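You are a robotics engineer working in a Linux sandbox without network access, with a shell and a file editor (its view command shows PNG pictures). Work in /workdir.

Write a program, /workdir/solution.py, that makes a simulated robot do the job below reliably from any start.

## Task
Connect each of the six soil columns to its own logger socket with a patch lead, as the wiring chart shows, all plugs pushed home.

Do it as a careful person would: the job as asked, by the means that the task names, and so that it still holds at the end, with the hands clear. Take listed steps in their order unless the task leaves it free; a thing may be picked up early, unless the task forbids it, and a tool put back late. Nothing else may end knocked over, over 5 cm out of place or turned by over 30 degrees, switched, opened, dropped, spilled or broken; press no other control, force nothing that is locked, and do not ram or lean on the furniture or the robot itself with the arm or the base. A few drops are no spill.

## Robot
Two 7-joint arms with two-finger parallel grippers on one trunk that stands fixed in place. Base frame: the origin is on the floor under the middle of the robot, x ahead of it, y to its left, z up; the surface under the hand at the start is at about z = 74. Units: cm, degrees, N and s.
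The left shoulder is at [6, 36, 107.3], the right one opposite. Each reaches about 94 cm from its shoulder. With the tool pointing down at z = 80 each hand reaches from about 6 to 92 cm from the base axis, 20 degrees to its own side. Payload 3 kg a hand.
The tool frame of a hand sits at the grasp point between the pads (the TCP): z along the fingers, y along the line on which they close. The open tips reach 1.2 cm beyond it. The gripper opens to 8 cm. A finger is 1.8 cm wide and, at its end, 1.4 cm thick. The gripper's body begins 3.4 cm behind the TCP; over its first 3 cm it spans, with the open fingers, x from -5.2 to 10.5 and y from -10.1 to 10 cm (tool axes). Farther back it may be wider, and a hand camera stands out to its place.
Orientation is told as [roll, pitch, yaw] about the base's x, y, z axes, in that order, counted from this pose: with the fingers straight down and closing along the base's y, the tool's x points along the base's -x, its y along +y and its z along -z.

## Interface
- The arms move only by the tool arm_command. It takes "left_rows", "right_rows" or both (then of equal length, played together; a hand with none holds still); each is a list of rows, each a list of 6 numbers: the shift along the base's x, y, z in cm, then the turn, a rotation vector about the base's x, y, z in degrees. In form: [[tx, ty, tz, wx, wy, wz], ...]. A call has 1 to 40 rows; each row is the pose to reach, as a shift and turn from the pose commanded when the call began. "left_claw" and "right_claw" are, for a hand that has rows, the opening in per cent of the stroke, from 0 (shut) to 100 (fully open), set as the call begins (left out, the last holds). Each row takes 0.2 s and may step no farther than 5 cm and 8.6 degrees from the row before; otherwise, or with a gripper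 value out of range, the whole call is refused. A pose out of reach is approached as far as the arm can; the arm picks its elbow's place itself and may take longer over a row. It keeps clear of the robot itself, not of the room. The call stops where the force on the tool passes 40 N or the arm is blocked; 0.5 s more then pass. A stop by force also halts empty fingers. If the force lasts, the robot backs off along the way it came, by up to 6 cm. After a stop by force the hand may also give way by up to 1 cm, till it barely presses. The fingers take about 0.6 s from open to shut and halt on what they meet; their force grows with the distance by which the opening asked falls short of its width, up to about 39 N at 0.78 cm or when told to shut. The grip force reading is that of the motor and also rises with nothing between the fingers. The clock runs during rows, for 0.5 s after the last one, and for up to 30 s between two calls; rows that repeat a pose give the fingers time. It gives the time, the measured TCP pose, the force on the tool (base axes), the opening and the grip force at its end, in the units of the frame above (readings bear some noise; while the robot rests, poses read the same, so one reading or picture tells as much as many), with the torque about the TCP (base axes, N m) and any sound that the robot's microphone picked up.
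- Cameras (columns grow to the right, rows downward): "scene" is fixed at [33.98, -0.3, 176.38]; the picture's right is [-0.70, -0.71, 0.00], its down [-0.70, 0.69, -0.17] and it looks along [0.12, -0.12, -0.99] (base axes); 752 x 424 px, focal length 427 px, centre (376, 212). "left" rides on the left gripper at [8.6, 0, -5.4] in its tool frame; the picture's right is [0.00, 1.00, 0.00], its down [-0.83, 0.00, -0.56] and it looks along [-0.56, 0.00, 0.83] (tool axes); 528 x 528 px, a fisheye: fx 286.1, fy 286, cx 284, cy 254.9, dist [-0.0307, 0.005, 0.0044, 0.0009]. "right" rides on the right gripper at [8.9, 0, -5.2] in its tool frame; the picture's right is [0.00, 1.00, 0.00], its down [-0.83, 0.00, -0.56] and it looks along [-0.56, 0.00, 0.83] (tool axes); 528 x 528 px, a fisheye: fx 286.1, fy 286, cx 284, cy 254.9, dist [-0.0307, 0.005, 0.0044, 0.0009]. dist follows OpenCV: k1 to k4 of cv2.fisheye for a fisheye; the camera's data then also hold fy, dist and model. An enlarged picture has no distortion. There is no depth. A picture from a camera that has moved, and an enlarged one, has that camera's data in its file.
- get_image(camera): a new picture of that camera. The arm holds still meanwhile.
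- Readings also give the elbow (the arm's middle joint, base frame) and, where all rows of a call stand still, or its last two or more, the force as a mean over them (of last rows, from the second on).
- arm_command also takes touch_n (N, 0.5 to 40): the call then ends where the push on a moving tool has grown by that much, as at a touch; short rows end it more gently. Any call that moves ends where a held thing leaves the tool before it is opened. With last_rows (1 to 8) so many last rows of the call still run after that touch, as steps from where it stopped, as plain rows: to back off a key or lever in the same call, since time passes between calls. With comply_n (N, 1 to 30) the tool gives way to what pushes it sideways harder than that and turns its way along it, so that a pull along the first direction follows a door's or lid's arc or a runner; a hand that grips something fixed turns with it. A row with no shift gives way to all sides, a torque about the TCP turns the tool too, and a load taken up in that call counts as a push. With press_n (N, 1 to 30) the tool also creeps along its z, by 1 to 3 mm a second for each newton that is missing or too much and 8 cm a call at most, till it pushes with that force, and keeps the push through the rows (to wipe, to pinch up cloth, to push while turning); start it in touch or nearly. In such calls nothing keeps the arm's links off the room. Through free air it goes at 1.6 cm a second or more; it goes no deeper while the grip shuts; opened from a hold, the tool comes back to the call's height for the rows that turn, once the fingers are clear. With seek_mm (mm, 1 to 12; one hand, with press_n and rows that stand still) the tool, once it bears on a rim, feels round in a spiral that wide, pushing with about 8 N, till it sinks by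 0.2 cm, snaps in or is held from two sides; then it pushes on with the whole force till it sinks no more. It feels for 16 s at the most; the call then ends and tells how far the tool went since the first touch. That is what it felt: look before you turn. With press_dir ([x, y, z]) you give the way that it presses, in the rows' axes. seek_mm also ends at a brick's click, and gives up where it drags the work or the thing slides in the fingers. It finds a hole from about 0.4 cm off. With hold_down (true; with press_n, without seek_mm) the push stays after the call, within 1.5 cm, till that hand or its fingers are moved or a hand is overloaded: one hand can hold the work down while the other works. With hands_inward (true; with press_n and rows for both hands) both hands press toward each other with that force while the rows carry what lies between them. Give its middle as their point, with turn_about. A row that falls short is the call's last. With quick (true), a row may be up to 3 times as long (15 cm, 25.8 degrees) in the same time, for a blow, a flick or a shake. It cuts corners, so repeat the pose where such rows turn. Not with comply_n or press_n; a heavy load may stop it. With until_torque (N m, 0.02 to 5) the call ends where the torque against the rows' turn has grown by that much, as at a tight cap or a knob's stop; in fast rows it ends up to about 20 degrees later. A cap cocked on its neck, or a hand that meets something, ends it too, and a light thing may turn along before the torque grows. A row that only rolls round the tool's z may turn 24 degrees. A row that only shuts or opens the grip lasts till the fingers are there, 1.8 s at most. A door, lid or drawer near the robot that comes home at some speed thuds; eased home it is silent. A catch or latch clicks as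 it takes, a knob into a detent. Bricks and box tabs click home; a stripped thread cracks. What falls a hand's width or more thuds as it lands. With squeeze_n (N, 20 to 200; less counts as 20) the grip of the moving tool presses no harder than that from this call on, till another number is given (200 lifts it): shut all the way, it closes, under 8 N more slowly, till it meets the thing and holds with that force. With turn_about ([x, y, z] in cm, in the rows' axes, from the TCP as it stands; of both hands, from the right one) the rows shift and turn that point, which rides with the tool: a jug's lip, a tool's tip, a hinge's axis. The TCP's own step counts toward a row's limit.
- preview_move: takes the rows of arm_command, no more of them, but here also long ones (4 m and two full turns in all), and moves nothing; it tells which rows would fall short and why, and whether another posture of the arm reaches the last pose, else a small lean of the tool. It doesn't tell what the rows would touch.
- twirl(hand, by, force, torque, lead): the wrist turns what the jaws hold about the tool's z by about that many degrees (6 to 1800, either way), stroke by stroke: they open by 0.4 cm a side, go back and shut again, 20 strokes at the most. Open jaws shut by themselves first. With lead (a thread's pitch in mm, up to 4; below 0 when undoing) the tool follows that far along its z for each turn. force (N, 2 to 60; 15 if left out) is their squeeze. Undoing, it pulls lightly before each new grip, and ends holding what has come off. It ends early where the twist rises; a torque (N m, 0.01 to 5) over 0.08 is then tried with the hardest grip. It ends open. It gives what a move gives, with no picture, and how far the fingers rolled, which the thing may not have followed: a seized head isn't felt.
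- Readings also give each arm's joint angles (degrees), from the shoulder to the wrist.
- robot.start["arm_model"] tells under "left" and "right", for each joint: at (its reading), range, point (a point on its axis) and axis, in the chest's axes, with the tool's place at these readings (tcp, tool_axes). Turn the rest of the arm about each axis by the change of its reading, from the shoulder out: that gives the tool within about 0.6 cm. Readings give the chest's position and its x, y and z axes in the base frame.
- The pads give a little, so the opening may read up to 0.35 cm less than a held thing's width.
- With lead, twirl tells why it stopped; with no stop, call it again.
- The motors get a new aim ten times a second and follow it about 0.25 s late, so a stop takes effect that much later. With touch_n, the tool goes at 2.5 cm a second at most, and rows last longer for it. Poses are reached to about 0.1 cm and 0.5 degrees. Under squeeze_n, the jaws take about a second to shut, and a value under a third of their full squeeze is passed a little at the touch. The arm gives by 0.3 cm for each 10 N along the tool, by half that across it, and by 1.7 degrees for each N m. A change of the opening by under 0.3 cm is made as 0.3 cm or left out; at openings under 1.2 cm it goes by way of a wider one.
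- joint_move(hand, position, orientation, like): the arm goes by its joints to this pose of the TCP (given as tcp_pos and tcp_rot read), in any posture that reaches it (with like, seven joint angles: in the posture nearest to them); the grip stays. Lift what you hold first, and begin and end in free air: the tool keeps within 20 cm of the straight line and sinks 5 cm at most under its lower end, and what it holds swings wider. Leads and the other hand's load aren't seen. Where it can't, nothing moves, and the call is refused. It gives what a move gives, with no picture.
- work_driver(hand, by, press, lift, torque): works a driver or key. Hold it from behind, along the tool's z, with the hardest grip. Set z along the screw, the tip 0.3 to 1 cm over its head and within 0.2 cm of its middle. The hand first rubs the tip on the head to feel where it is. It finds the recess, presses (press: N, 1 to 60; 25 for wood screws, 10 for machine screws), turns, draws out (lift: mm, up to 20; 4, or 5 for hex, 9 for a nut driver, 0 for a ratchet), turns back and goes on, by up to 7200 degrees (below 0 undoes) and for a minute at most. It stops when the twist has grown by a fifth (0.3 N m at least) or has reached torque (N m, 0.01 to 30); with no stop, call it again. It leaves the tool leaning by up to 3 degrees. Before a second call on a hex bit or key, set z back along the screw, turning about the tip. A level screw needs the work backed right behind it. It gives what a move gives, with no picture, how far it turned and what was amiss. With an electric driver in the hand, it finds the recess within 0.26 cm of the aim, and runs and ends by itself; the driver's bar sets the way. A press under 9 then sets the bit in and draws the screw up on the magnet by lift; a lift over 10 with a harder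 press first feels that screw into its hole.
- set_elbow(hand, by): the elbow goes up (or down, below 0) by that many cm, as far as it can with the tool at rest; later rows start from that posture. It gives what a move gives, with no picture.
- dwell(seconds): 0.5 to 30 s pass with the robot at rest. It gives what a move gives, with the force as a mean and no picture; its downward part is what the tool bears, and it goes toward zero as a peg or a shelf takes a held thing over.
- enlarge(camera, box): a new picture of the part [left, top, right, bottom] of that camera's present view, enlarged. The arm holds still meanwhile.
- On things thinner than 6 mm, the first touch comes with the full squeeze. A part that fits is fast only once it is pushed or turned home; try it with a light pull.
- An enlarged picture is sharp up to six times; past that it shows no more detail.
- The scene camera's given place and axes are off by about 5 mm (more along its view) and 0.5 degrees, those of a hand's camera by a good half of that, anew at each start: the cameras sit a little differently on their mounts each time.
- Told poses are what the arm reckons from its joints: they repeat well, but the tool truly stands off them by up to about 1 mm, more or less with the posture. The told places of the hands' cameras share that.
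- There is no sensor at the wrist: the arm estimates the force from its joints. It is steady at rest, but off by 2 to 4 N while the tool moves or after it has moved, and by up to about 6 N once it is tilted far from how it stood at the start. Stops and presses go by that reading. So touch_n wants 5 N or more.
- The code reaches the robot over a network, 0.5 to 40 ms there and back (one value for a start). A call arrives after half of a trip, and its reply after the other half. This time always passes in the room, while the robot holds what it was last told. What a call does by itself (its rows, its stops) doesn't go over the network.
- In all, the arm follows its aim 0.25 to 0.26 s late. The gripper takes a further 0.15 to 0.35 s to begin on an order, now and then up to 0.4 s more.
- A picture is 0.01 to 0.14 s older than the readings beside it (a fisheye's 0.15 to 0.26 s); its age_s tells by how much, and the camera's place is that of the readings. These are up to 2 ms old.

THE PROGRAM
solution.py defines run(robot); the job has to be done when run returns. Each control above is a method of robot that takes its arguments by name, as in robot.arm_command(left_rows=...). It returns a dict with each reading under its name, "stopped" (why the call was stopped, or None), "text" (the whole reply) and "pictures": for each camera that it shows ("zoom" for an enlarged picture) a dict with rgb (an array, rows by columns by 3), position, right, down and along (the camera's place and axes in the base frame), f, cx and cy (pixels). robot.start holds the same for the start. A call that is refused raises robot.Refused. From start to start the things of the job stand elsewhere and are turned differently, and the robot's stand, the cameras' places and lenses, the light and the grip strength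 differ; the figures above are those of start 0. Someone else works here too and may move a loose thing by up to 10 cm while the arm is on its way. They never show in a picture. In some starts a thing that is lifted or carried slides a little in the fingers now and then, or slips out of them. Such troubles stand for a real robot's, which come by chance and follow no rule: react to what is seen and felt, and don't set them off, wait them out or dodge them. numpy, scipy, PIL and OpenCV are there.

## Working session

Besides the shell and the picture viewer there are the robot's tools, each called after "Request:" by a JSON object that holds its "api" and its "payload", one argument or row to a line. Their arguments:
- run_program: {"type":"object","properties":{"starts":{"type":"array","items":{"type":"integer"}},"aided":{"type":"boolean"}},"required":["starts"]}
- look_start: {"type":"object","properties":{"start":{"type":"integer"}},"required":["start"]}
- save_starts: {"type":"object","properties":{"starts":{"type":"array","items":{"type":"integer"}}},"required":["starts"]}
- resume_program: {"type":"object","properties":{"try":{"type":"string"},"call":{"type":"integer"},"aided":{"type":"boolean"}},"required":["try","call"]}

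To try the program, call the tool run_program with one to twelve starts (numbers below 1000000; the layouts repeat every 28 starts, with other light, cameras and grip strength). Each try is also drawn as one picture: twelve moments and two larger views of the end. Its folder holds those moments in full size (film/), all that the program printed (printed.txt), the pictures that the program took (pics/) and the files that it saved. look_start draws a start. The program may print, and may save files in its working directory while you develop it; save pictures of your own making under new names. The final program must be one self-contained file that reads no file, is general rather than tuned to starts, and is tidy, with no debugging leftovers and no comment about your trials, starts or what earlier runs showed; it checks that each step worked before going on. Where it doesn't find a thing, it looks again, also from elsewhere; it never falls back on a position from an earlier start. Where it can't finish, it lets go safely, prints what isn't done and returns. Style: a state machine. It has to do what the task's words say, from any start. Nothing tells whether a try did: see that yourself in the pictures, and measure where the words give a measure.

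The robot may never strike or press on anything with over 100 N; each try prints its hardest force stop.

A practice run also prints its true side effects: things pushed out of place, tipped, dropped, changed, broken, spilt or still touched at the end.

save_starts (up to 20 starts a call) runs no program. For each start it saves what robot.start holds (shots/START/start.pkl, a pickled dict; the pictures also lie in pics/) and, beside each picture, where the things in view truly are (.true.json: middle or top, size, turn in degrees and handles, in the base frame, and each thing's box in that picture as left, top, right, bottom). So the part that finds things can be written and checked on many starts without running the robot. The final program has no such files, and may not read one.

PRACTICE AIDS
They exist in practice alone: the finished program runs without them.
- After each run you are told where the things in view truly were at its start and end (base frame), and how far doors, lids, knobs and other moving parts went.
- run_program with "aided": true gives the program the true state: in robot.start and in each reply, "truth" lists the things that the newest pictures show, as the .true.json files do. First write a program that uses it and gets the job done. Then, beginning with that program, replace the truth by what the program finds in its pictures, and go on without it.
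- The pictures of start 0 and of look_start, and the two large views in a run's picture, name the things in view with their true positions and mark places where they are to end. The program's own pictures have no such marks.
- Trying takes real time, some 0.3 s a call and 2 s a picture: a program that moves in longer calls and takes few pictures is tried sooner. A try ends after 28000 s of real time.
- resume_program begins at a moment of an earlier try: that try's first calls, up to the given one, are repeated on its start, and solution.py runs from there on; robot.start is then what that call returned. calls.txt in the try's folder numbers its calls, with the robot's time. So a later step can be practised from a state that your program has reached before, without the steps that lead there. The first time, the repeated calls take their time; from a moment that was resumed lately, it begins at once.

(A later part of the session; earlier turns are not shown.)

Request:
{"api": "run_program", "payload": {
  "starts": [113,115,116,117,118,119,120,121,122,123,124,125]
}}

```text
start 113: the program ran to its end; ended at 1127 s after 421 calls; force stops 0; side effects: none; picture: runs/027_start113/film.png
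truly, at the start (base frame, cm): red patch lead middle [45.0, 15.0, 74.3]; red jack plug middle [43.5, -0.3, 74.6], turned 87.0 degrees; red jack plug middle [47.0, 1.2, 74.6], turned -64.0 degrees; yellow patch lead middle [39.7, -41.4, 73.2]; yellow jack plug middle [45.8, -28.1, 74.6], turned -114.0 degrees; yellow jack plug middle [49.2, -30.3, 74.6], turned -72.0 degrees; green patch lead middle [53.0, 7.1, 74.3]; green jack plug middle [53.8, -7.4, 74.6], turned -59.0 degrees; green jack plug middle [57.9, -7.1, 74.6], turned 114.0 degrees; blue patch lead middle [58.8, -30.0, 74.3]; blue jack plug middle [52.9, -17.1, 74.6], turned 164.0 degrees; blue jack plug middle [56.4, -15.2, 74.6], turned 102.0 degrees; purple patch lead middle [60.1, 10.3, 74.3]; purple jack plug middle [62.4, -4.3, 74.6], turned 138.0 degrees; purple jack plug middle [66.3, -3.1, 74.6], turned 82.0 degrees; orange patch lead middle [65.1, -39.6, 74.3]
truly, at the end (base frame, cm): red patch lead middle [57.0, 6.3, 76.4]; red jack plug middle [70.9, -2.8, 78.5], turned -40.0 degrees; red jack plug middle [70.9, 14.5, 78.5], turned 165.0 degrees; yellow patch lead middle [57.0, -30.1, 76.1]; yellow jack plug middle [70.9, -21.3, 78.5], turned -166.0 degrees; yellow jack plug middle [70.9, -38.5, 78.5], turned 27.0 degrees; green patch lead middle [60.1, 6.1, 77.1]; green jack plug middle [70.9, 23.0, 78.5], turned 111.0 degrees; green jack plug middle [70.9, -10.2, 78.5], turned 90.0 degrees; blue patch lead middle [58.9, -14.9, 75.5]; blue jack plug middle [70.9, -6.5, 78.5], turned -78.0 degrees; blue jack plug middle [70.9, -30.0, 78.5], turned -73.0 degrees; purple patch lead middle [61.3, -5.8, 76.3]; purple jack plug middle [70.9, -17.6, 78.5], turned -75.0 degrees; purple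 jack plug middle [70.9, 6.0, 78.5], turned -107.0 degrees; orange patch lead middle [59.4, -30.6, 75.9]
All six columns are connected. {'pick': 12, 'haul': 4, 'gather': 0, 'push_home': 12, 'reseat': 0, 'recover': 0}

start 115: the program ran to its end; ended at 1130 s after 419 calls; force stops 0; side effects: none; picture: runs/027_start115/film.png
truly, at the start (base frame, cm): red patch lead middle [47.2, 3.3, 74.3]; red jack plug middle [45.0, -11.3, 74.6], turned 79.0 degrees; red jack plug middle [49.0, -11.3, 74.6], turned 119.0 degrees; yellow patch lead middle [41.1, -38.0, 74.0]; yellow jack plug middle [44.4, -23.6, 74.6], turned -42.0 degrees; yellow jack plug middle [48.2, -25.1, 74.6], turned -17.0 degrees; green patch lead middle [56.1, 9.9, 74.3]; green jack plug middle [50.0, -4.0, 74.6], turned 38.0 degrees; green jack plug middle [55.3, -4.5, 74.6], turned -113.0 degrees; blue patch lead middle [55.5, -35.2, 74.3]; blue jack plug middle [52.5, -21.2, 74.6], turned 171.0 degrees; blue jack plug middle [56.5, -20.1, 74.6], turned 137.0 degrees; purple patch lead middle [59.5, -0.2, 74.3]; purple jack plug middle [60.4, -14.8, 74.6], turned 136.0 degrees; purple jack plug middle [64.3, -14.2, 74.6], turned 35.0 degrees; orange patch lead middle [58.0, -38.2, 74.4]
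truly, at the end (base frame, cm): red patch lead middle [57.0, 1.0, 76.1]; red jack plug middle [70.9, -7.8, 78.5], turned -18.0 degrees; red jack plug middle [70.9, 9.5, 78.5], turned -150.0 degrees; yellow patch lead middle [57.0, -35.1, 76.0]; yellow jack plug middle [70.9, -26.2, 78.5], turned -159.0 degrees; yellow jack plug middle [70.9, -43.5, 78.5], turned -15.0 degrees; green patch lead middle [62.1, -11.5, 75.8]; green jack plug middle [70.9, -22.5, 78.5], turned -46.0 degrees; green jack plug middle [70.9, 1.0, 78.5], turned -176.0 degrees; blue patch lead middle [61.2, -34.5, 76.4]; blue jack plug middle [70.9, -18.9, 78.5], turned 21.0 degrees; blue jack plug middle [70.9, -52.0, 78.5], turned 90.0 degrees; purple patch lead middle [59.3, 1.4, 76.0]; purple jack plug middle [70.9, -15.1, 78.5], turned -156.0 degrees; purple jack plug middle [70.9, 18.0, 78.5], turned -129.0 degrees; orange patch lead middle [60.8, -29.3, 76.5]
All six columns are connected. {'pick': 12, 'haul': 5, 'gather': 1, 'push_home': 12, 'reseat': 0, 'recover': 0}

start 116: the program ran to its end; ended at 1282 s after 459 calls; force stops 0; side effects: none; picture: runs/027_start116/film.png
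truly, at the start (base frame, cm): red patch lead middle [41.7, 24.5, 74.3]; red jack plug middle [42.4, 9.8, 74.6], turned 92.0 degrees; red jack plug middle [46.3, 10.5, 74.6], turned 85.0 degrees; yellow patch lead middle [49.6, -32.7, 74.3]; yellow jack plug middle [46.2, -18.3, 74.6], turned 121.0 degrees; yellow jack plug middle [50.1, -17.9, 74.6], turned 65.0 degrees; green patch lead middle [52.1, 14.9, 74.3]; green jack plug middle [46.0, 1.5, 74.6], turned 81.0 degrees; green jack plug middle [49.8, 0.3, 74.6], turned 116.0 degrees; blue patch lead middle [61.4, -29.8, 74.3]; blue jack plug middle [58.6, -15.3, 74.6], turned -66.0 degrees; blue jack plug middle [62.6, -15.0, 74.6], turned 119.0 degrees; purple patch lead middle [62.5, 20.7, 74.3]; purple jack plug middle [57.6, 6.8, 74.6], turned 109.0 degrees; purple jack plug middle [61.5, 5.9, 74.6], turned 53.0 degrees; orange patch lead middle [58.6, -17.3, 74.3]
truly, at the end (base frame, cm): red patch lead middle [52.0, 16.2, 76.2]; red jack plug middle [65.9, 7.2, 78.5], turned -62.0 degrees; red jack plug middle [65.9, 24.5, 78.5], turned -107.0 degrees; yellow patch lead middle [51.9, -20.0, 76.1]; yellow jack plug middle [65.9, -11.3, 78.5], turned -109.0 degrees; yellow jack plug middle [65.8, -28.5, 78.5], turned 84.0 degrees; green patch lead middle [53.1, 4.5, 75.7]; green jack plug middle [65.9, -7.6, 78.5], turned -104.0 degrees; green jack plug middle [65.8, 16.0, 78.5], turned -110.0 degrees; blue patch lead middle [54.3, -20.5, 76.0]; blue jack plug middle [65.9, -3.9, 78.5], turned -57.0 degrees; blue jack plug middle [65.9, -37.0, 78.5], turned 79.0 degrees; purple patch lead middle [56.7, 16.6, 76.6]; purple jack plug middle [65.9, -0.2, 78.5], turned -95.0 degrees; purple jack plug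 middle [65.9, 33.0, 78.5], turned -109.0 degrees; orange patch lead middle [52.7, -8.6, 75.7]
All six columns are connected. {'pick': 12, 'haul': 5, 'gather': 0, 'push_home': 13, 'reseat': 1, 'recover': 0}

start 117: the program ran to its end; ended at 1166 s after 423 calls; force stops 0; side effects: none; picture: runs/027_start117/film.png
truly, at the start (base frame, cm): red patch lead middle [51.8, 18.0, 74.3]; red jack plug middle [50.4, 3.3, 74.6], turned 84.0 degrees; red jack plug middle [54.4, 3.4, 74.6], turned 77.0 degrees; yellow patch lead middle [48.2, -34.8, 74.2]; yellow jack plug middle [49.9, -20.1, 74.6], turned 11.0 degrees; yellow jack plug middle [53.7, -21.1, 74.6], turned 9.0 degrees; green patch lead middle [63.9, 6.8, 74.3]; green jack plug middle [56.9, -6.2, 74.6], turned 70.0 degrees; green jack plug middle [60.7, -7.6, 74.6], turned 109.0 degrees; blue patch lead middle [61.7, -35.2, 74.3]; blue jack plug middle [57.6, -21.0, 74.6], turned 89.0 degrees; blue jack plug middle [61.5, -20.4, 74.6], turned 101.0 degrees; purple patch lead middle [73.0, 12.3, 74.5]; purple jack plug middle [66.7, -1.0, 74.6], turned 88.0 degrees; purple jack plug middle [70.6, -2.1, 74.6], turned 78.0 degrees; orange patch lead middle [70.6, -35.3, 74.3]
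truly, at the end (base frame, cm): red patch lead middle [62.2, 7.5, 76.1]; red jack plug middle [75.9, -2.8, 78.5], turned -40.0 degrees; red jack plug middle [75.9, 14.5, 78.5], turned 162.0 degrees; yellow patch lead middle [62.0, -30.1, 76.1]; yellow jack plug middle [75.9, -21.2, 78.5], turned -170.0 degrees; yellow jack plug middle [75.9, -38.5, 78.5], turned 42.0 degrees; green patch lead middle [62.8, -5.8, 75.8]; green jack plug middle [75.9, -17.5, 78.5], turned -158.0 degrees; green jack plug middle [75.9, 6.0, 78.5], turned -169.0 degrees; blue patch lead middle [62.7, -18.3, 76.0]; blue jack plug middle [75.9, -6.5, 78.5], turned -68.0 degrees; blue jack plug middle [75.9, -30.0, 78.5], turned 26.0 degrees; purple patch lead middle [64.2, 6.6, 76.1]; purple jack plug middle [75.9, -10.1, 78.5], turned 165.0 degrees; purple jack plug middle [75.9, 23.0, 78.5], turned 107.0 degrees; orange patch lead middle [64.3, -30.3, 76.1]
All six columns are connected. {'pick': 12, 'haul': 4, 'gather': 0, 'push_home': 12, 'reseat': 0, 'recover': 0}

start 118: the program ran to its end; ended at 1123 s after 419 calls; force stops 0; side effects: none; picture: runs/027_start118/film.png
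truly, at the start (base frame, cm): red patch lead middle [55.5, 15.1, 75.4]; red jack plug middle [49.1, 2.2, 74.6], turned 157.0 degrees; red jack plug middle [52.8, 0.6, 74.6], turned 169.0 degrees; yellow patch lead middle [46.8, -22.6, 74.1]; yellow jack plug middle [50.4, -8.3, 74.6], turned -30.0 degrees; yellow jack plug middle [54.1, -9.8, 74.6], turned -19.0 degrees; green patch lead middle [59.1, 16.2, 74.4]; green jack plug middle [58.5, 2.7, 74.6], turned -87.0 degrees; green jack plug middle [62.2, 0.7, 74.6], turned 103.0 degrees; blue patch lead middle [55.1, -34.9, 74.3]; blue jack plug middle [55.2, -20.0, 74.6], turned 48.0 degrees; blue jack plug middle [60.4, -21.0, 74.6], turned -123.0 degrees; purple patch lead middle [64.9, 17.4, 74.4]; purple jack plug middle [70.0, 3.5, 74.6], turned 68.0 degrees; purple jack plug middle [73.5, 5.4, 74.6], turned 33.0 degrees; orange patch lead middle [59.7, -25.4, 74.3]
truly, at the end (base frame, cm): red patch lead middle [65.2, 11.7, 76.4]; red jack plug middle [75.9, -5.1, 78.5], turned -121.0 degrees; red jack plug middle [75.9, 28.0, 78.5], turned 103.0 degrees; yellow patch lead middle [62.0, -25.0, 76.1]; yellow jack plug middle [75.9, -16.3, 78.5], turned -179.0 degrees; yellow jack plug middle [75.9, -33.5, 78.5], turned -58.0 degrees; green patch lead middle [63.3, 11.3, 76.2]; green jack plug middle [75.9, 19.5, 78.5], turned -108.0 degrees; green jack plug middle [75.9, 2.2, 78.5], turned 176.0 degrees; blue patch lead middle [62.8, -13.4, 75.7]; blue jack plug middle [75.9, -1.5, 78.5], turned -27.0 degrees; blue jack plug middle [75.9, -25.0, 78.5], turned 20.0 degrees; purple patch lead middle [65.0, -0.5, 76.1]; purple jack plug middle [75.9, 11.0, 78.5], turned -146.0 degrees; purple jack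 plug middle [75.9, -12.6, 78.5], turned 109.0 degrees; orange patch lead middle [64.2, -25.4, 76.1]
All six columns are connected. {'pick': 12, 'haul': 4, 'gather': 0, 'push_home': 12, 'reseat': 0, 'recover': 0}

start 119: the program ran to its end; ended at 1295 s after 484 calls; force stops 0; side effects: none; picture: runs/027_start119/film.png
truly, at the start (base frame, cm): red patch lead middle [45.6, 10.9, 74.3]; red jack plug middle [43.1, -3.6, 74.6], turned 79.0 degrees; red jack plug middle [47.1, -3.7, 74.6], turned 72.0 degrees; yellow patch lead middle [44.1, -37.7, 74.3]; yellow jack plug middle [43.8, -23.0, 74.6], turned 108.0 degrees; yellow jack plug middle [47.8, -23.4, 74.6], turned 53.0 degrees; green patch lead middle [58.4, 15.2, 74.3]; green jack plug middle [53.4, 1.3, 74.6], turned 85.0 degrees; green jack plug middle [57.3, 0.5, 74.6], turned 120.0 degrees; blue patch lead middle [57.2, -22.9, 74.3]; blue jack plug middle [51.9, -9.3, 74.6], turned -162.0 degrees; blue jack plug middle [55.8, -8.0, 74.6], turned 177.0 degrees; purple patch lead middle [69.0, 17.6, 76.5]; purple jack plug middle [64.0, 4.8, 74.6], turned 61.0 degrees; purple jack plug middle [68.0, 4.1, 74.6], turned 61.0 degrees; orange patch lead middle [59.4, -34.8, 74.3]
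truly, at the end (base frame, cm): red patch lead middle [57.0, 11.1, 76.1]; red jack plug middle [70.9, 2.2, 78.5], turned 20.0 degrees; red jack plug middle [70.9, 19.5, 78.5], turned -155.0 degrees; yellow patch lead middle [57.0, -25.0, 76.1]; yellow jack plug middle [70.9, -16.3, 78.5], turned 168.0 degrees; yellow jack plug middle [70.9, -33.5, 78.5], turned 22.0 degrees; green patch lead middle [59.4, 11.2, 76.4]; green jack plug middle [70.9, -5.2, 78.5], turned -78.0 degrees; green jack plug middle [70.9, 28.0, 78.5], turned 120.0 degrees; blue patch lead middle [59.4, -25.5, 76.3]; blue jack plug middle [70.9, -42.0, 78.5], turned -140.0 degrees; blue jack plug middle [70.9, -8.9, 78.5], turned 93.0 degrees; purple patch lead middle [60.1, -2.1, 76.8]; purple jack plug middle [70.9, 11.0, 78.5], turned -109.0 degrees; purple jack plug middle [70.9, -12.6, 78.5], turned 135.0 degrees; orange patch lead middle [59.4, -13.2, 75.9]
All six columns are connected. {'pick': 13, 'haul': 6, 'gather': 0, 'push_home': 12, 'reseat': 0, 'recover': 1}

start 120: the program ran to its end; ended at 1226 s after 437 calls; force stops 0; side effects: none; picture: runs/027_start120/film.png
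truly, at the start (base frame, cm): red patch lead middle [49.2, 19.6, 74.3]; red jack plug middle [50.5, 4.9, 74.6], turned 94.0 degrees; red jack plug middle [54.4, 5.7, 74.6], turned 90.0 degrees; yellow patch lead middle [50.2, -23.7, 74.3]; yellow jack plug middle [47.8, -9.1, 74.6], turned 117.0 degrees; yellow jack plug middle [51.8, -9.0, 74.6], turned 61.0 degrees; green patch lead middle [62.5, 32.9, 74.3]; green jack plug middle [58.3, 18.7, 74.6], turned 88.0 degrees; green jack plug middle [62.2, 18.1, 74.6], turned 124.0 degrees; blue patch lead middle [63.3, -18.9, 74.3]; blue jack plug middle [57.6, -5.3, 74.6], turned 95.0 degrees; blue jack plug middle [61.5, -4.2, 74.6], turned 108.0 degrees; purple patch lead middle [71.5, 18.5, 74.3]; purple jack plug middle [64.7, 5.4, 74.6], turned 101.0 degrees; purple jack plug middle [68.5, 4.1, 74.6], turned 45.0 degrees; orange patch lead middle [74.8, -16.2, 74.5]
truly, at the end (base frame, cm): red patch lead middle [62.0, 21.1, 76.1]; red jack plug middle [75.9, 12.2, 78.5], turned -55.0 degrees; red jack plug middle [75.9, 29.5, 78.5], turned -124.0 degrees; yellow patch lead middle [62.0, -15.1, 76.1]; yellow jack plug middle [75.9, -6.3, 78.5], turned -159.0 degrees; yellow jack plug middle [75.9, -23.5, 78.5], turned 59.0 degrees; green patch lead middle [64.3, 21.5, 76.1]; green jack plug middle [75.9, 4.8, 78.5], turned -100.0 degrees; green jack plug middle [75.9, 38.0, 78.5], turned -179.0 degrees; blue patch lead middle [64.3, -15.4, 76.2]; blue jack plug middle [75.9, 1.1, 78.5], turned -64.0 degrees; blue jack plug middle [75.9, -32.0, 78.5], turned 38.0 degrees; purple patch lead middle [62.7, 9.0, 75.8]; purple jack plug middle [75.9, -2.6, 78.5], turned -113.0 degrees; purple jack plug middle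 [75.9, 21.0, 78.5], turned -113.0 degrees; orange patch lead middle [63.0, -1.6, 76.2]
All six columns are connected. {'pick': 12, 'haul': 5, 'gather': 0, 'push_home': 12, 'reseat': 0, 'recover': 0}

start 121: the program ran to its end; ended at 1217 s after 445 calls; force stops 0; side effects: none; picture: runs/027_start121/film.png
truly, at the start (base frame, cm): red patch lead middle [42.2, 11.3, 74.3]; red jack plug middle [41.7, -3.5, 74.6], turned 87.0 degrees; red jack plug middle [45.7, -3.0, 74.6], turned 80.0 degrees; yellow patch lead middle [41.6, -38.8, 74.3]; yellow jack plug middle [38.4, -24.4, 74.6], turned 120.0 degrees; yellow jack plug middle [42.4, -24.0, 74.6], turned 64.0 degrees; green patch lead middle [50.5, 4.6, 74.3]; green jack plug middle [48.3, -10.0, 74.6], turned 96.0 degrees; green jack plug middle [52.3, -10.0, 74.6], turned 132.0 degrees; blue patch lead middle [56.5, -41.9, 74.4]; blue jack plug middle [48.3, -29.1, 74.6], turned -163.0 degrees; blue jack plug middle [53.1, -28.1, 74.6], turned -59.0 degrees; purple patch lead middle [63.1, -1.2, 74.3]; purple jack plug middle [57.6, -14.3, 74.6], turned 81.0 degrees; purple jack plug middle [61.2, -16.0, 74.6], turned 64.0 degrees; orange patch lead middle [54.8, -38.8, 74.3]
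truly, at the end (base frame, cm): red patch lead middle [52.0, 1.0, 76.0]; red jack plug middle [65.9, -7.8, 78.5], turned -85.0 degrees; red jack plug middle [65.9, 9.5, 78.5], turned -99.0 degrees; yellow patch lead middle [52.0, -35.0, 76.0]; yellow jack plug middle [65.9, -26.2, 78.5], turned -83.0 degrees; yellow jack plug middle [65.9, -43.5, 78.5], turned 81.0 degrees; green patch lead middle [54.3, 1.7, 76.0]; green jack plug middle [65.9, -15.1, 78.5], turned -142.0 degrees; green jack plug middle [65.9, 18.0, 78.5], turned -128.0 degrees; blue patch lead middle [52.8, -23.7, 75.9]; blue jack plug middle [65.9, -11.5, 78.5], turned -41.0 degrees; blue jack plug middle [65.9, -35.0, 78.5], turned 9.0 degrees; purple patch lead middle [55.7, -11.3, 75.9]; purple jack plug middle [65.9, -22.6, 78.5], turned -90.0 degrees; purple jack plug middle [65.9, 1.0, 78.5], turned -144.0 degrees; orange patch lead middle [54.3, -35.7, 76.0]
All six columns are connected. {'pick': 12, 'haul': 5, 'gather': 1, 'push_home': 12, 'reseat': 0, 'recover': 0}

start 122: the program ran to its end; ended at 1342 s after 478 calls; force stops 0; side effects: none; picture: runs/027_start122/film.png
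truly, at the start (base frame, cm): red patch lead middle [58.7, 21.9, 74.3]; red jack plug middle [49.5, 10.4, 74.6], turned 44.0 degrees; red jack plug middle [52.9, 8.3, 74.6], turned -25.0 degrees; yellow patch lead middle [46.3, -18.4, 74.1]; yellow jack plug middle [49.4, -3.9, 74.6], turned -106.0 degrees; yellow jack plug middle [53.1, -5.3, 74.6], turned -17.0 degrees; green patch lead middle [54.1, 16.4, 74.6]; green jack plug middle [55.7, 1.8, 74.6], turned -70.0 degrees; green jack plug middle [59.5, 3.0, 74.6], turned 110.0 degrees; blue patch lead middle [57.5, -20.6, 74.3]; blue jack plug middle [58.8, -5.9, 74.6], turned 68.0 degrees; blue jack plug middle [62.7, -6.8, 74.6], turned 80.0 degrees; purple patch lead middle [73.7, 20.5, 74.3]; purple jack plug middle [68.4, 7.6, 74.6], turned -9.0 degrees; purple jack plug middle [71.9, 5.6, 74.6], turned 68.0 degrees; orange patch lead middle [74.6, -16.4, 74.3]
truly, at the end (base frame, cm): red patch lead middle [62.0, 16.4, 76.1]; red jack plug middle [75.9, 7.3, 78.5], turned -60.0 degrees; red jack plug middle [75.9, 24.5, 78.5], turned 133.0 degrees; yellow patch lead middle [63.0, -19.9, 76.1]; yellow jack plug middle [75.9, -28.5, 78.5], turned 39.0 degrees; yellow jack plug middle [75.9, -11.3, 78.5], turned 172.0 degrees; green patch lead middle [64.3, 16.6, 76.6]; green jack plug middle [75.8, -0.1, 78.5], turned -106.0 degrees; green jack plug middle [75.9, 33.0, 78.5], turned -99.0 degrees; blue patch lead middle [64.3, -20.5, 76.1]; blue jack plug middle [75.9, -3.9, 78.5], turned -72.0 degrees; blue jack plug middle [75.9, -37.0, 78.5], turned 68.0 degrees; purple patch lead middle [63.7, 8.1, 76.1]; purple jack plug middle [75.8, -7.5, 78.5], turned -98.0 degrees; purple jack plug middle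 [75.9, 16.0, 78.5], turned -103.0 degrees; orange patch lead middle [62.9, -7.1, 75.7]
All six columns are connected. {'pick': 13, 'haul': 7, 'gather': 0, 'push_home': 12, 'reseat': 0, 'recover': 1}

start 123: the program ran to its end; ended at 1058 s after 397 calls; force stops 0; side effects: none; picture: runs/027_start123/film.png
truly, at the start (base frame, cm): red patch lead middle [50.5, 26.2, 74.3]; red jack plug middle [51.2, 11.5, 74.6], turned 92.0 degrees; red jack plug middle [55.1, 12.2, 74.6], turned 89.0 degrees; yellow patch lead middle [48.2, -35.0, 74.3]; yellow jack plug middle [49.9, -20.0, 74.6], turned 57.0 degrees; yellow jack plug middle [53.2, -21.5, 74.6], turned -59.0 degrees; green patch lead middle [57.0, 19.7, 74.3]; green jack plug middle [58.5, 5.0, 74.6], turned 2.0 degrees; green jack plug middle [62.4, 6.0, 74.6], turned 30.0 degrees; blue patch lead middle [57.4, -28.2, 74.3]; blue jack plug middle [58.1, -13.7, 74.6], turned 80.0 degrees; blue jack plug middle [63.3, -14.5, 74.6], turned -117.0 degrees; purple patch lead middle [67.4, 18.8, 74.3]; purple jack plug middle [66.7, 4.5, 74.6], turned 31.0 degrees; purple jack plug middle [71.0, 4.1, 74.6], turned 85.0 degrees; orange patch lead middle [62.8, -19.9, 74.3]
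truly, at the end (base frame, cm): red patch lead middle [62.1, 16.3, 76.1]; red jack plug middle [75.9, 7.2, 78.5], turned -52.0 degrees; red jack plug middle [75.9, 24.5, 78.5], turned -168.0 degrees; yellow patch lead middle [62.0, -20.2, 76.1]; yellow jack plug middle [75.9, -11.3, 78.5], turned -99.0 degrees; yellow jack plug middle [75.9, -28.5, 78.5], turned -73.0 degrees; green patch lead middle [62.7, 4.4, 76.0]; green jack plug middle [75.9, -7.6, 78.5], turned -114.0 degrees; green jack plug middle [75.9, 16.0, 78.5], turned -158.0 degrees; blue patch lead middle [62.8, -8.2, 75.8]; blue jack plug middle [75.9, 3.5, 78.5], turned -58.0 degrees; blue jack plug middle [75.9, -20.0, 78.5], turned 72.0 degrees; purple patch lead middle [64.3, 16.6, 76.2]; purple jack plug middle [75.9, -0.2, 78.5], turned -104.0 degrees; purple jack plug middle [75.9, 33.0, 78.5], turned -138.0 degrees; orange patch lead middle [64.3, -20.5, 76.1]
All six columns are connected. {'pick': 12, 'haul': 3, 'gather': 0, 'push_home': 12, 'reseat': 0, 'recover': 0}

start 124: the program ran to its end; ended at 1699 s after 717 calls; force stops 0; side effects: none; picture: runs/027_start124/film.png
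truly, at the start (base frame, cm): red patch lead middle [53.5, 16.2, 74.3]; red jack plug middle [51.4, 1.6, 74.6], turned 88.0 degrees; red jack plug middle [55.4, 1.6, 74.6], turned 85.0 degrees; yellow patch lead middle [45.5, -33.1, 74.3]; yellow jack plug middle [45.3, -18.3, 74.6], turned 108.0 degrees; yellow jack plug middle [49.3, -18.8, 74.6], turned 52.0 degrees; green patch lead middle [54.5, 4.2, 74.3]; green jack plug middle [50.7, -10.3, 74.6], turned 149.0 degrees; green jack plug middle [54.6, -9.4, 74.6], turned 60.0 degrees; blue patch lead middle [55.2, -41.2, 74.4]; blue jack plug middle [53.0, -25.9, 74.6], turned 89.0 degrees; blue jack plug middle [56.6, -27.4, 74.8], turned -3.0 degrees; purple patch lead middle [67.9, 14.7, 74.3]; purple jack plug middle [63.8, 1.0, 74.6], turned 88.0 degrees; purple jack plug middle [67.6, -0.3, 74.6], turned 71.0 degrees; orange patch lead middle [59.9, -28.7, 74.3]
truly, at the end (base frame, cm): red patch lead middle [57.8, -5.7, 75.8]; red jack plug middle [70.9, -17.6, 78.5], turned 109.0 degrees; red jack plug middle [70.9, 6.0, 78.5], turned -127.0 degrees; yellow patch lead middle [57.0, -30.0, 76.0]; yellow jack plug middle [70.9, -21.2, 78.5], turned -92.0 degrees; yellow jack plug middle [70.9, -38.5, 78.5], turned -66.0 degrees; green patch lead middle [57.8, 9.1, 76.0]; green jack plug middle [70.9, -2.8, 78.5], turned -70.0 degrees; green jack plug middle [70.9, 14.5, 78.5], turned -101.0 degrees; blue patch lead middle [57.7, -18.4, 75.9]; blue jack plug middle [70.9, -6.5, 78.5], turned -75.0 degrees; blue jack plug middle [70.9, -30.0, 78.5], turned 73.0 degrees; purple patch lead middle [59.4, 6.1, 76.1]; purple jack plug middle [70.9, -10.1, 78.5], turned -127.0 degrees; purple jack plug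 middle [70.9, 23.0, 78.5], turned 113.0 degrees; orange patch lead middle [59.3, -30.6, 76.3]
Not connected: columns [3, 5, 6], counted from the left. {'pick': 13, 'haul': 5, 'gather': 0, 'push_home': 30, 'reseat': 18, 'recover': 1}

start 125: the program ran to its end; ended at 1164 s after 419 calls; force stops 0; side effects: none; picture: runs/027_start125/film.png
truly, at the start (base frame, cm): red patch lead middle [40.7, 25.0, 74.3]; red jack plug middle [42.0, 10.4, 74.6], turned 94.0 degrees; red jack plug middle [45.9, 11.3, 74.6], turned 137.0 degrees; yellow patch lead middle [44.9, -29.2, 74.3]; yellow jack plug middle [42.3, -14.7, 74.6], turned 117.0 degrees; yellow jack plug middle [46.3, -14.5, 74.6], turned 62.0 degrees; green patch lead middle [48.4, 15.3, 74.3]; green jack plug middle [44.9, 0.9, 74.6], turned 54.0 degrees; green jack plug middle [48.7, 2.1, 74.6], turned -166.0 degrees; blue patch lead middle [50.5, -20.9, 74.3]; blue jack plug middle [47.0, -6.6, 74.6], turned 87.0 degrees; blue jack plug middle [51.0, -6.1, 74.6], turned 99.0 degrees; purple patch lead middle [63.1, 26.5, 74.3]; purple jack plug middle [60.0, 12.0, 74.6], turned 117.0 degrees; purple jack plug middle [64.0, 11.7, 74.6], turned 61.0 degrees; orange patch lead middle [62.3, -30.0, 74.3]
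truly, at the end (base frame, cm): red patch lead middle [52.0, 16.2, 76.1]; red jack plug middle [65.9, 7.2, 78.5], turned -82.0 degrees; red jack plug middle [65.9, 24.5, 78.5], turned 121.0 degrees; yellow patch lead middle [52.0, -20.0, 76.1]; yellow jack plug middle [65.9, -11.3, 78.5], turned 173.0 degrees; yellow jack plug middle [65.9, -28.5, 78.5], turned -82.0 degrees; green patch lead middle [53.5, 6.3, 75.9]; green jack plug middle [65.9, -7.6, 78.5], turned -116.0 degrees; green jack plug middle [65.9, 16.0, 78.5], turned 134.0 degrees; blue patch lead middle [52.7, -8.5, 76.0]; blue jack plug middle [65.9, 3.5, 78.5], turned -63.0 degrees; blue jack plug middle [65.9, -20.0, 78.5], turned -9.0 degrees; purple patch lead middle [54.3, 16.5, 76.1]; purple jack plug middle [65.9, -0.2, 78.5], turned -107.0 degrees; purple jack plug middle [65.9, 33.0, 78.5], turned 106.0 degrees; orange patch lead middle [54.3, -20.0, 76.2]
All six columns are connected. {'pick': 12, 'haul': 4, 'gather': 0, 'push_home': 12, 'reseat': 0, 'recover': 0}
```

```bash
cd /workdir && python3 st.py 027_start124 | cut -c1-300; cat dev.py; grep -n -i -E "shortfall|inspect|proud" runs/027_start124/log.txt | head -80
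```

```text
##### 027_start124

@37 pick re8 (-17,13,-88°,.79) ff ok
@62 pick re4 (-21,12,-76°,.89) f !!70 the fingers met something on the way down
@76 pick re4 (-22,12,-81°,.87) f ok
@76 reseat re4 [50,-0,-78°] f ok
@76 reseat re4 [50,-0,-78°] f ok
@76 reseat re4 [50,-0,-78°] f ok
@151 haul pu6 [68,-0,-104°] [64,1,-101°]  l L28 h0.2
@169 pick pu6 (-20,19,-132°,.87) ff ok
@192 pick pu2 (-24,26,-102°,.80) f ok
@216 haul gr7 [51,-10,-79°] [55,-9,-79°] ff l L26 h0.3
@233 pick gr7 (-16,19,-82°,.86) ff ok
@256 pick gr0 (-24,20,-83°,.90) f ok
@281 pick bl9 (-16,-16,100°,.67) ff ok
@305 pick bl1 (-19,-12,70°,.74) f ok
@305 reseat bl1 [53,-24,70°] f ok
@305 reseat bl1 [53,-24,70°] f ok
@305 reseat bl1 [53,-24,70°] f ok
@371 haul or11 [64,-15,79°] [60,-15,80°]  r L28 h0.5
@388 pick or11 (-16,-23,89°,.82) ff ok
@388 reseat or11 [57,-35,87°] ff ok
@388 reseat or11 [57,-35,87°] ff ok
@388 reseat or11 [57,-35,87°] ff ok
@459 haul or3 [46,-36,94°] C r L11 h0.3
@476 pick or3 (-18,-20,72°,.80) f ok
@476 reseat or3 [54,-32,73°] f ok
@476 reseat or3 [54,-32,73°] f ok
@476 reseat or3 [54,-32,73°] f ok
@542 haul ye10 [45,-19,85°] [49,-19,84°] ff r L28 h0.3
@559 pick ye10 (-18,-15,105°,.79) ff ok
@559 reseat ye10 [54,-26,106°] ff ok
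@559 reseat ye10 [54,-26,106°] ff ok
@559 reseat ye10 [54,-26,106°] ff ok
@626 pick ye5 (-24,-20,98°,.81) f ok
@626 reseat ye5 [48,-32,100°] f ok
@626 reseat ye5 [48,-32,100°] f ok
@626 reseat ye5 [48,-32,100°] f ok


# ---- development harness ----
import pickle as _pickle, inspect as _inspect, time as _time
_LOG = open('log.txt', 'w')
_PICS = []
def log(*a):
    _print(*a, file=_LOG, flush=True)
_print = print
def _stack(skip=('new', 'approach', 'push', 'travel', 'command', 'move', 'go', 'look', 'look_closely', '_command', '_look', '<module>', '<listcomp>', '_stack')):
    names = []
    f = _inspect.currentframe()
    while f is not None and f.f_code.co_name != 'run':
        if f.f_code.co_name not in skip: names.append(f.f_code.co_name)
        f = f.f_back
    return '<'.join(names[:3])
_old_command, _old_look = Hand.command, Hand.look
_N = [0]
def _command(self, rows, gap=None, **options):
    shown = dict(options)
    o = _old_command(self, rows, gap, **options)
    _N[0] += 1
    extra = [l[:160] for l in o['text'].split('\n') if l and not l.startswith(('left_', 'right_', 'chest', 't:', 'left j', 'right j', 'stops so', 'stopped'))]
    log(f"#{_N[0]} t{o['t']:.0f} {self.name[0]} {_stack()} n{len(rows)}", shown or '', '' if gap is None else f'gap>{gap:.1f}', '->', np.round(self.xyz, 2), f'y{self.yaw:.1f} t{self.tilt:.1f} F', self.force, 'gap', self.gap, (o['stopped'] or '')[:70], extra or '', 'SNAP' * heard(o, 'snap'), 'POP' * heard(o, 'pop'))
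    return o
def _look(self, box=None):
    v = _old_look(self, box)
    _N[0] += 1
    d = {k: x for k, x in vars(v).items() if k != 'rgb'}
    ok, png = cv2.imencode('.png', v.rgb.astype(np.uint8))
    item = dict(view=d, png=png, tag=_stack(), n=_N[0], hand=self.name, xyz=self.xyz, axes=self.axes, yaw=self.yaw, tilt=self.tilt, gap=self.gap, mount=self.mount_error.copy(), note=dict(NOTE))
    with open('P.pkl', 'ab') as f: _pickle.dump(item, f)
    log(f"#{_N[0]} pic {self.name[0]} {_stack()}")
    return v
NOTE = {}
_old_straighten = Hand.straighten
def _straighten(self, pose):
    before = np.round(self.joints).astype(int).tolist()
    _N[0] += 1
    _old_straighten(self, pose)
    log(f"#{_N[0]} straighten {self.name[0]}", before, '->', np.round(self.joints).astype(int).tolist())
Hand.straighten = _straighten
Hand.command, Hand.look = _command, _look

def _fmt(x):
    if isinstance(x, np.ndarray): return str(np.round(x, 2).tolist())
    if isinstance(x, (float, np.floating)): return f'{x:.2f}'
    if isinstance(x, (tuple, list)): return '(' + ', '.join(map(_fmt, x)) + ')'
    return getattr(x, '__name__', None) or getattr(x, 'name', None) or str(x)
def _trace(owner, name, state=False):
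    old = owner[name] if isinstance(owner, dict) else getattr(owner, name)
    def new(*a, **k):
        if state:
            j = a[0]
            log(f'== {name} {j.colour} socket {j.socket} plug', _fmt(j.plug and (j.rig.local(j.plug.xyz), j.plug.yaw, j.plug.score)))
            NOTE.update(colour=j.colour, socket=j.socket, plugged=dict(j.plugged), rig=j.rig and (j.rig.origin, j.rig.yaw), white={h.name: h.white for h in j.hands})
            _COUNT[name] += 1
        try:
            r = old(*a, **k)
        except Setback as e:
            if state: log('!! SETBACK', e)
            raise
        if not state: log(f'   {name}', _fmt(r))
        return r
    new.__name__ = name
    if isinstance(owner, dict): owner[name] = new
    else: setattr(owner, name, new)
_COUNT = Counter()
for _n in 'calibrate find_rig measure_rig read_chart plan_wiring survey pick carry insert push_home release reseat haul gather check_all recover'.split(): _trace(Job, _n, True)
for _n in 'shortfall loose_plugs choose_cable_grip choose_laying locate_cable is_hemmed_in order_leads'.split(): _trace(Job, _n)
for _n in 'fit_plug measure_mount match_soils is_covered snagged_finger'.split(): _trace(globals(), _n)
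def print(*a):
    log('PRINT', *a)
    if not str(a[0]).startswith('Setback'): _print(*a, {k: _COUNT[k] for k in ('pick', 'haul', 'gather', 'push_home', 'reseat', 'recover')})
_old_choose = Job.choose_lead
def _choose(self):
    if _COUNT['recover'] >= 12 or _COUNT['haul'] >= 20:
        log('DEV ABORT')
        return None
    return _old_choose(self)
Job.choose_lead = _choose
84:#59 t131 l shortfall<inspect<release n5   -> [67.01  6.02 92.05] y-0.3 t0.2 F [-0.3  0.1 -0.1] gap 2.29    
85:#60 pic l shortfall<inspect<release
86:   shortfall 0.23
145:#96 t222 r shortfall<inspect<release n5   -> [ 67.12 -17.52  92.  ] y0.0 t0.1 F [-0.7 -0.2 -0.8] gap 2.26    
146:#97 pic r shortfall<inspect<release
147:   shortfall 0.53
164:#110 t249 r shortfall<inspect<release n5   -> [ 67.16 -17.48  92.02] y0.3 t-0.0 F [-0.6 -0.2 -0.5] gap 2.29    
165:#111 pic r shortfall<inspect<release
166:   shortfall 0.58
188:#129 t286 r shortfall<inspect<release n5   -> [ 67.09 -17.54  91.95] y0.3 t-0.1 F [ 0.9 -0.4 -0.3] gap 2.29    
189:#130 pic r shortfall<inspect<release
190:   shortfall 0.53
212:#148 t323 r shortfall<inspect<release n5   -> [ 67.1  -17.51  92.  ] y0.1 t0.2 F [-0.3 -0.3 -0.1] gap 2.29    
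213:#149 pic r shortfall<inspect<release
214:   shortfall 0.53
275:#189 t463 l shortfall<inspect<release n8   -> [67.07 23.03 92.04] y0.0 t0.5 F [0.9 0.4 0.1] gap 2.29    
276:#190 pic l shortfall<inspect<release
277:   shortfall 0.18
312:#212 t523 l shortfall<inspect<release n5   -> [ 67.14 -10.17  91.96] y-0.1 t-0.0 F [ 1.6  0.2 -0.4] gap 2.29    
313:#213 pic l shortfall<inspect<release
314:   shortfall 0.23
378:#253 t647 l shortfall<inspect<release n5   -> [67.05 14.54 91.99] y-0.1 t0.1 F [ 1.1 -1.8  0.7] gap 2.29    
379:#254 pic l shortfall<inspect<release
380:   shortfall 0.18
415:#276 t703 l shortfall<inspect<release n5   -> [67.04 -2.78 91.98] y0.1 t0.1 F [ 0.   1.4 -0.6] gap 2.29    
416:#277 pic l shortfall<inspect<release
417:   shortfall 0.33
455:#301 t765 r shortfall<inspect<release n6   -> [ 67.16 -30.01  92.02] y0.0 t0.2 F [ 0.2 -1.6 -0.5] gap 2.29    
456:#302 pic r shortfall<inspect<release
457:   shortfall 0.48
493:#325 t822 r shortfall<inspect<release n5   -> [67.08 -6.37 91.97] y-0.2 t-0.2 F [ 0.3 -0.7 -0.4] gap 2.29    
494:#326 pic r shortfall<inspect<release
495:   shortfall 0.53
513:#340 t850 r shortfall<inspect<release n5   -> [67.11 -6.4  92.01] y0.1 t0.2 F [-1.5 -0.7  0.2] gap 2.29    
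514:#341 pic r shortfall<inspect<release
515:   shortfall 0.53
532:#354 t877 r shortfall<inspect<release n5   -> [67.12 -6.43 92.  ] y0.2 t0.1 F [ 0.1  0.1 -0.5] gap 2.29    
533:#355 pic r shortfall<inspect<release
534:   shortfall 0.53
551:#368 t904 r shortfall<inspect<release n5   -> [67.12 -6.37 91.99] y0.2 t0.1 F [-0.8 -1.   0.5] gap 2.29    
552:#369 pic r shortfall<inspect<release
553:   shortfall 0.48
613:#408 t1029 r shortfall<inspect<release n5   -> [ 67.07 -46.97  92.01] y0.3 t-0.0 F [-0.5 -0.9 -0.1] gap 2.29    
614:#409 pic r shortfall<inspect<release
615:   shortfall 0.53
632:#422 t1055 r shortfall<inspect<release n5   -> [ 67.14 -47.04  92.09] y0.0 t-0.1 F [-1.9 -0.6 -1.3] gap 2.29    
633:#423 pic r shortfall<inspect<release
634:   shortfall 0.53
651:#436 t1081 r shortfall<inspect<release n5   -> [ 67.16 -47.01  92.04] y-0.1 t-0.0 F [-0.9 -0.7 -0.3] gap 2.29    
652:#437 pic r shortfall<inspect<release
653:   shortfall 0.58
676:#456 t1120 r shortfall<inspect<release n5   -> [ 67.09 -46.96  91.97] y-0.1 t0.3 F [-1.4 -0.6 -0.4] gap 2.29    
677:#457 pic r shortfall<inspect<release
678:   shortfall 0.58
738:#496 t1230 r shortfall<inspect<release n5   -> [ 67.11 -13.81  92.01] y0.3 t-0.2 F [-0.4 -0.8 -0.1] gap 2.29    
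739:#497 pic r shortfall<inspect<release
740:   shortfall 0.53
758:#511 t1258 r shortfall<inspect<release n5   -> [ 67.08 -13.81  92.05] y0.1 t-0.2 F [-1.6  1.   0. ] gap 2.29    
759:#512 pic r shortfall<inspect<release
760:   shortfall 0.53
777:#525 t1285 r shortfall<inspect<release n5   -> [ 67.13 -13.83  91.98] y0.3 t-0.2 F [-0.6 -0.3  0.6] gap 2.29    
778:#526 pic r shortfall<inspect<release
779:   shortfall 0.53
796:#539 t1311 r shortfall<inspect<release n5   -> [ 67.1  -13.85  92.01] y0.0 t0.2 F [-1.  -2.1  0. ] gap 2.29    
797:#540 pic r shortfall<inspect<release
798:   shortfall 0.48
861:#579 t1439 r shortfall<inspect<release n5   -> [ 67.1  -38.52  92.  ] y-0.1 t0.1 F [-1.6  0.4  0.7] gap 2.29    
862:#580 pic r shortfall<inspect<release
863:   shortfall 0.58
881:#594 t1467 r shortfall<inspect<release n5   -> [ 67.14 -38.53  92.05] y0.2 t0.1 F [-0.3  0.   0.1] gap 2.29    
882:#595 pic r shortfall<inspect<release
883:   shortfall 0.53
901:#609 t1496 r shortfall<inspect<release n5   -> [ 67.09 -38.48  92.03] y0.0 t0.1 F [-0.2 -0.3 -0.4] gap 2.29    
902:#610 pic r shortfall<inspect<release
903:   shortfall 0.53
920:#623 t1522 r shortfall<inspect<release n5   -> [ 67.13 -38.43  91.99] y0.0 t0.3 F [ 0.3 -1.  -0.4] gap 2.29    
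921:#624 pic r shortfall<inspect<release
922:   shortfall 0.53
957:#646 t1577 r shortfall<inspect<release n5   -> [ 67.14 -21.27  92.01] y0.2 t-0.0 F [-1.3 -0.9 -0.4] gap 2.29    
958:#647 pic r shortfall<inspect<release
```

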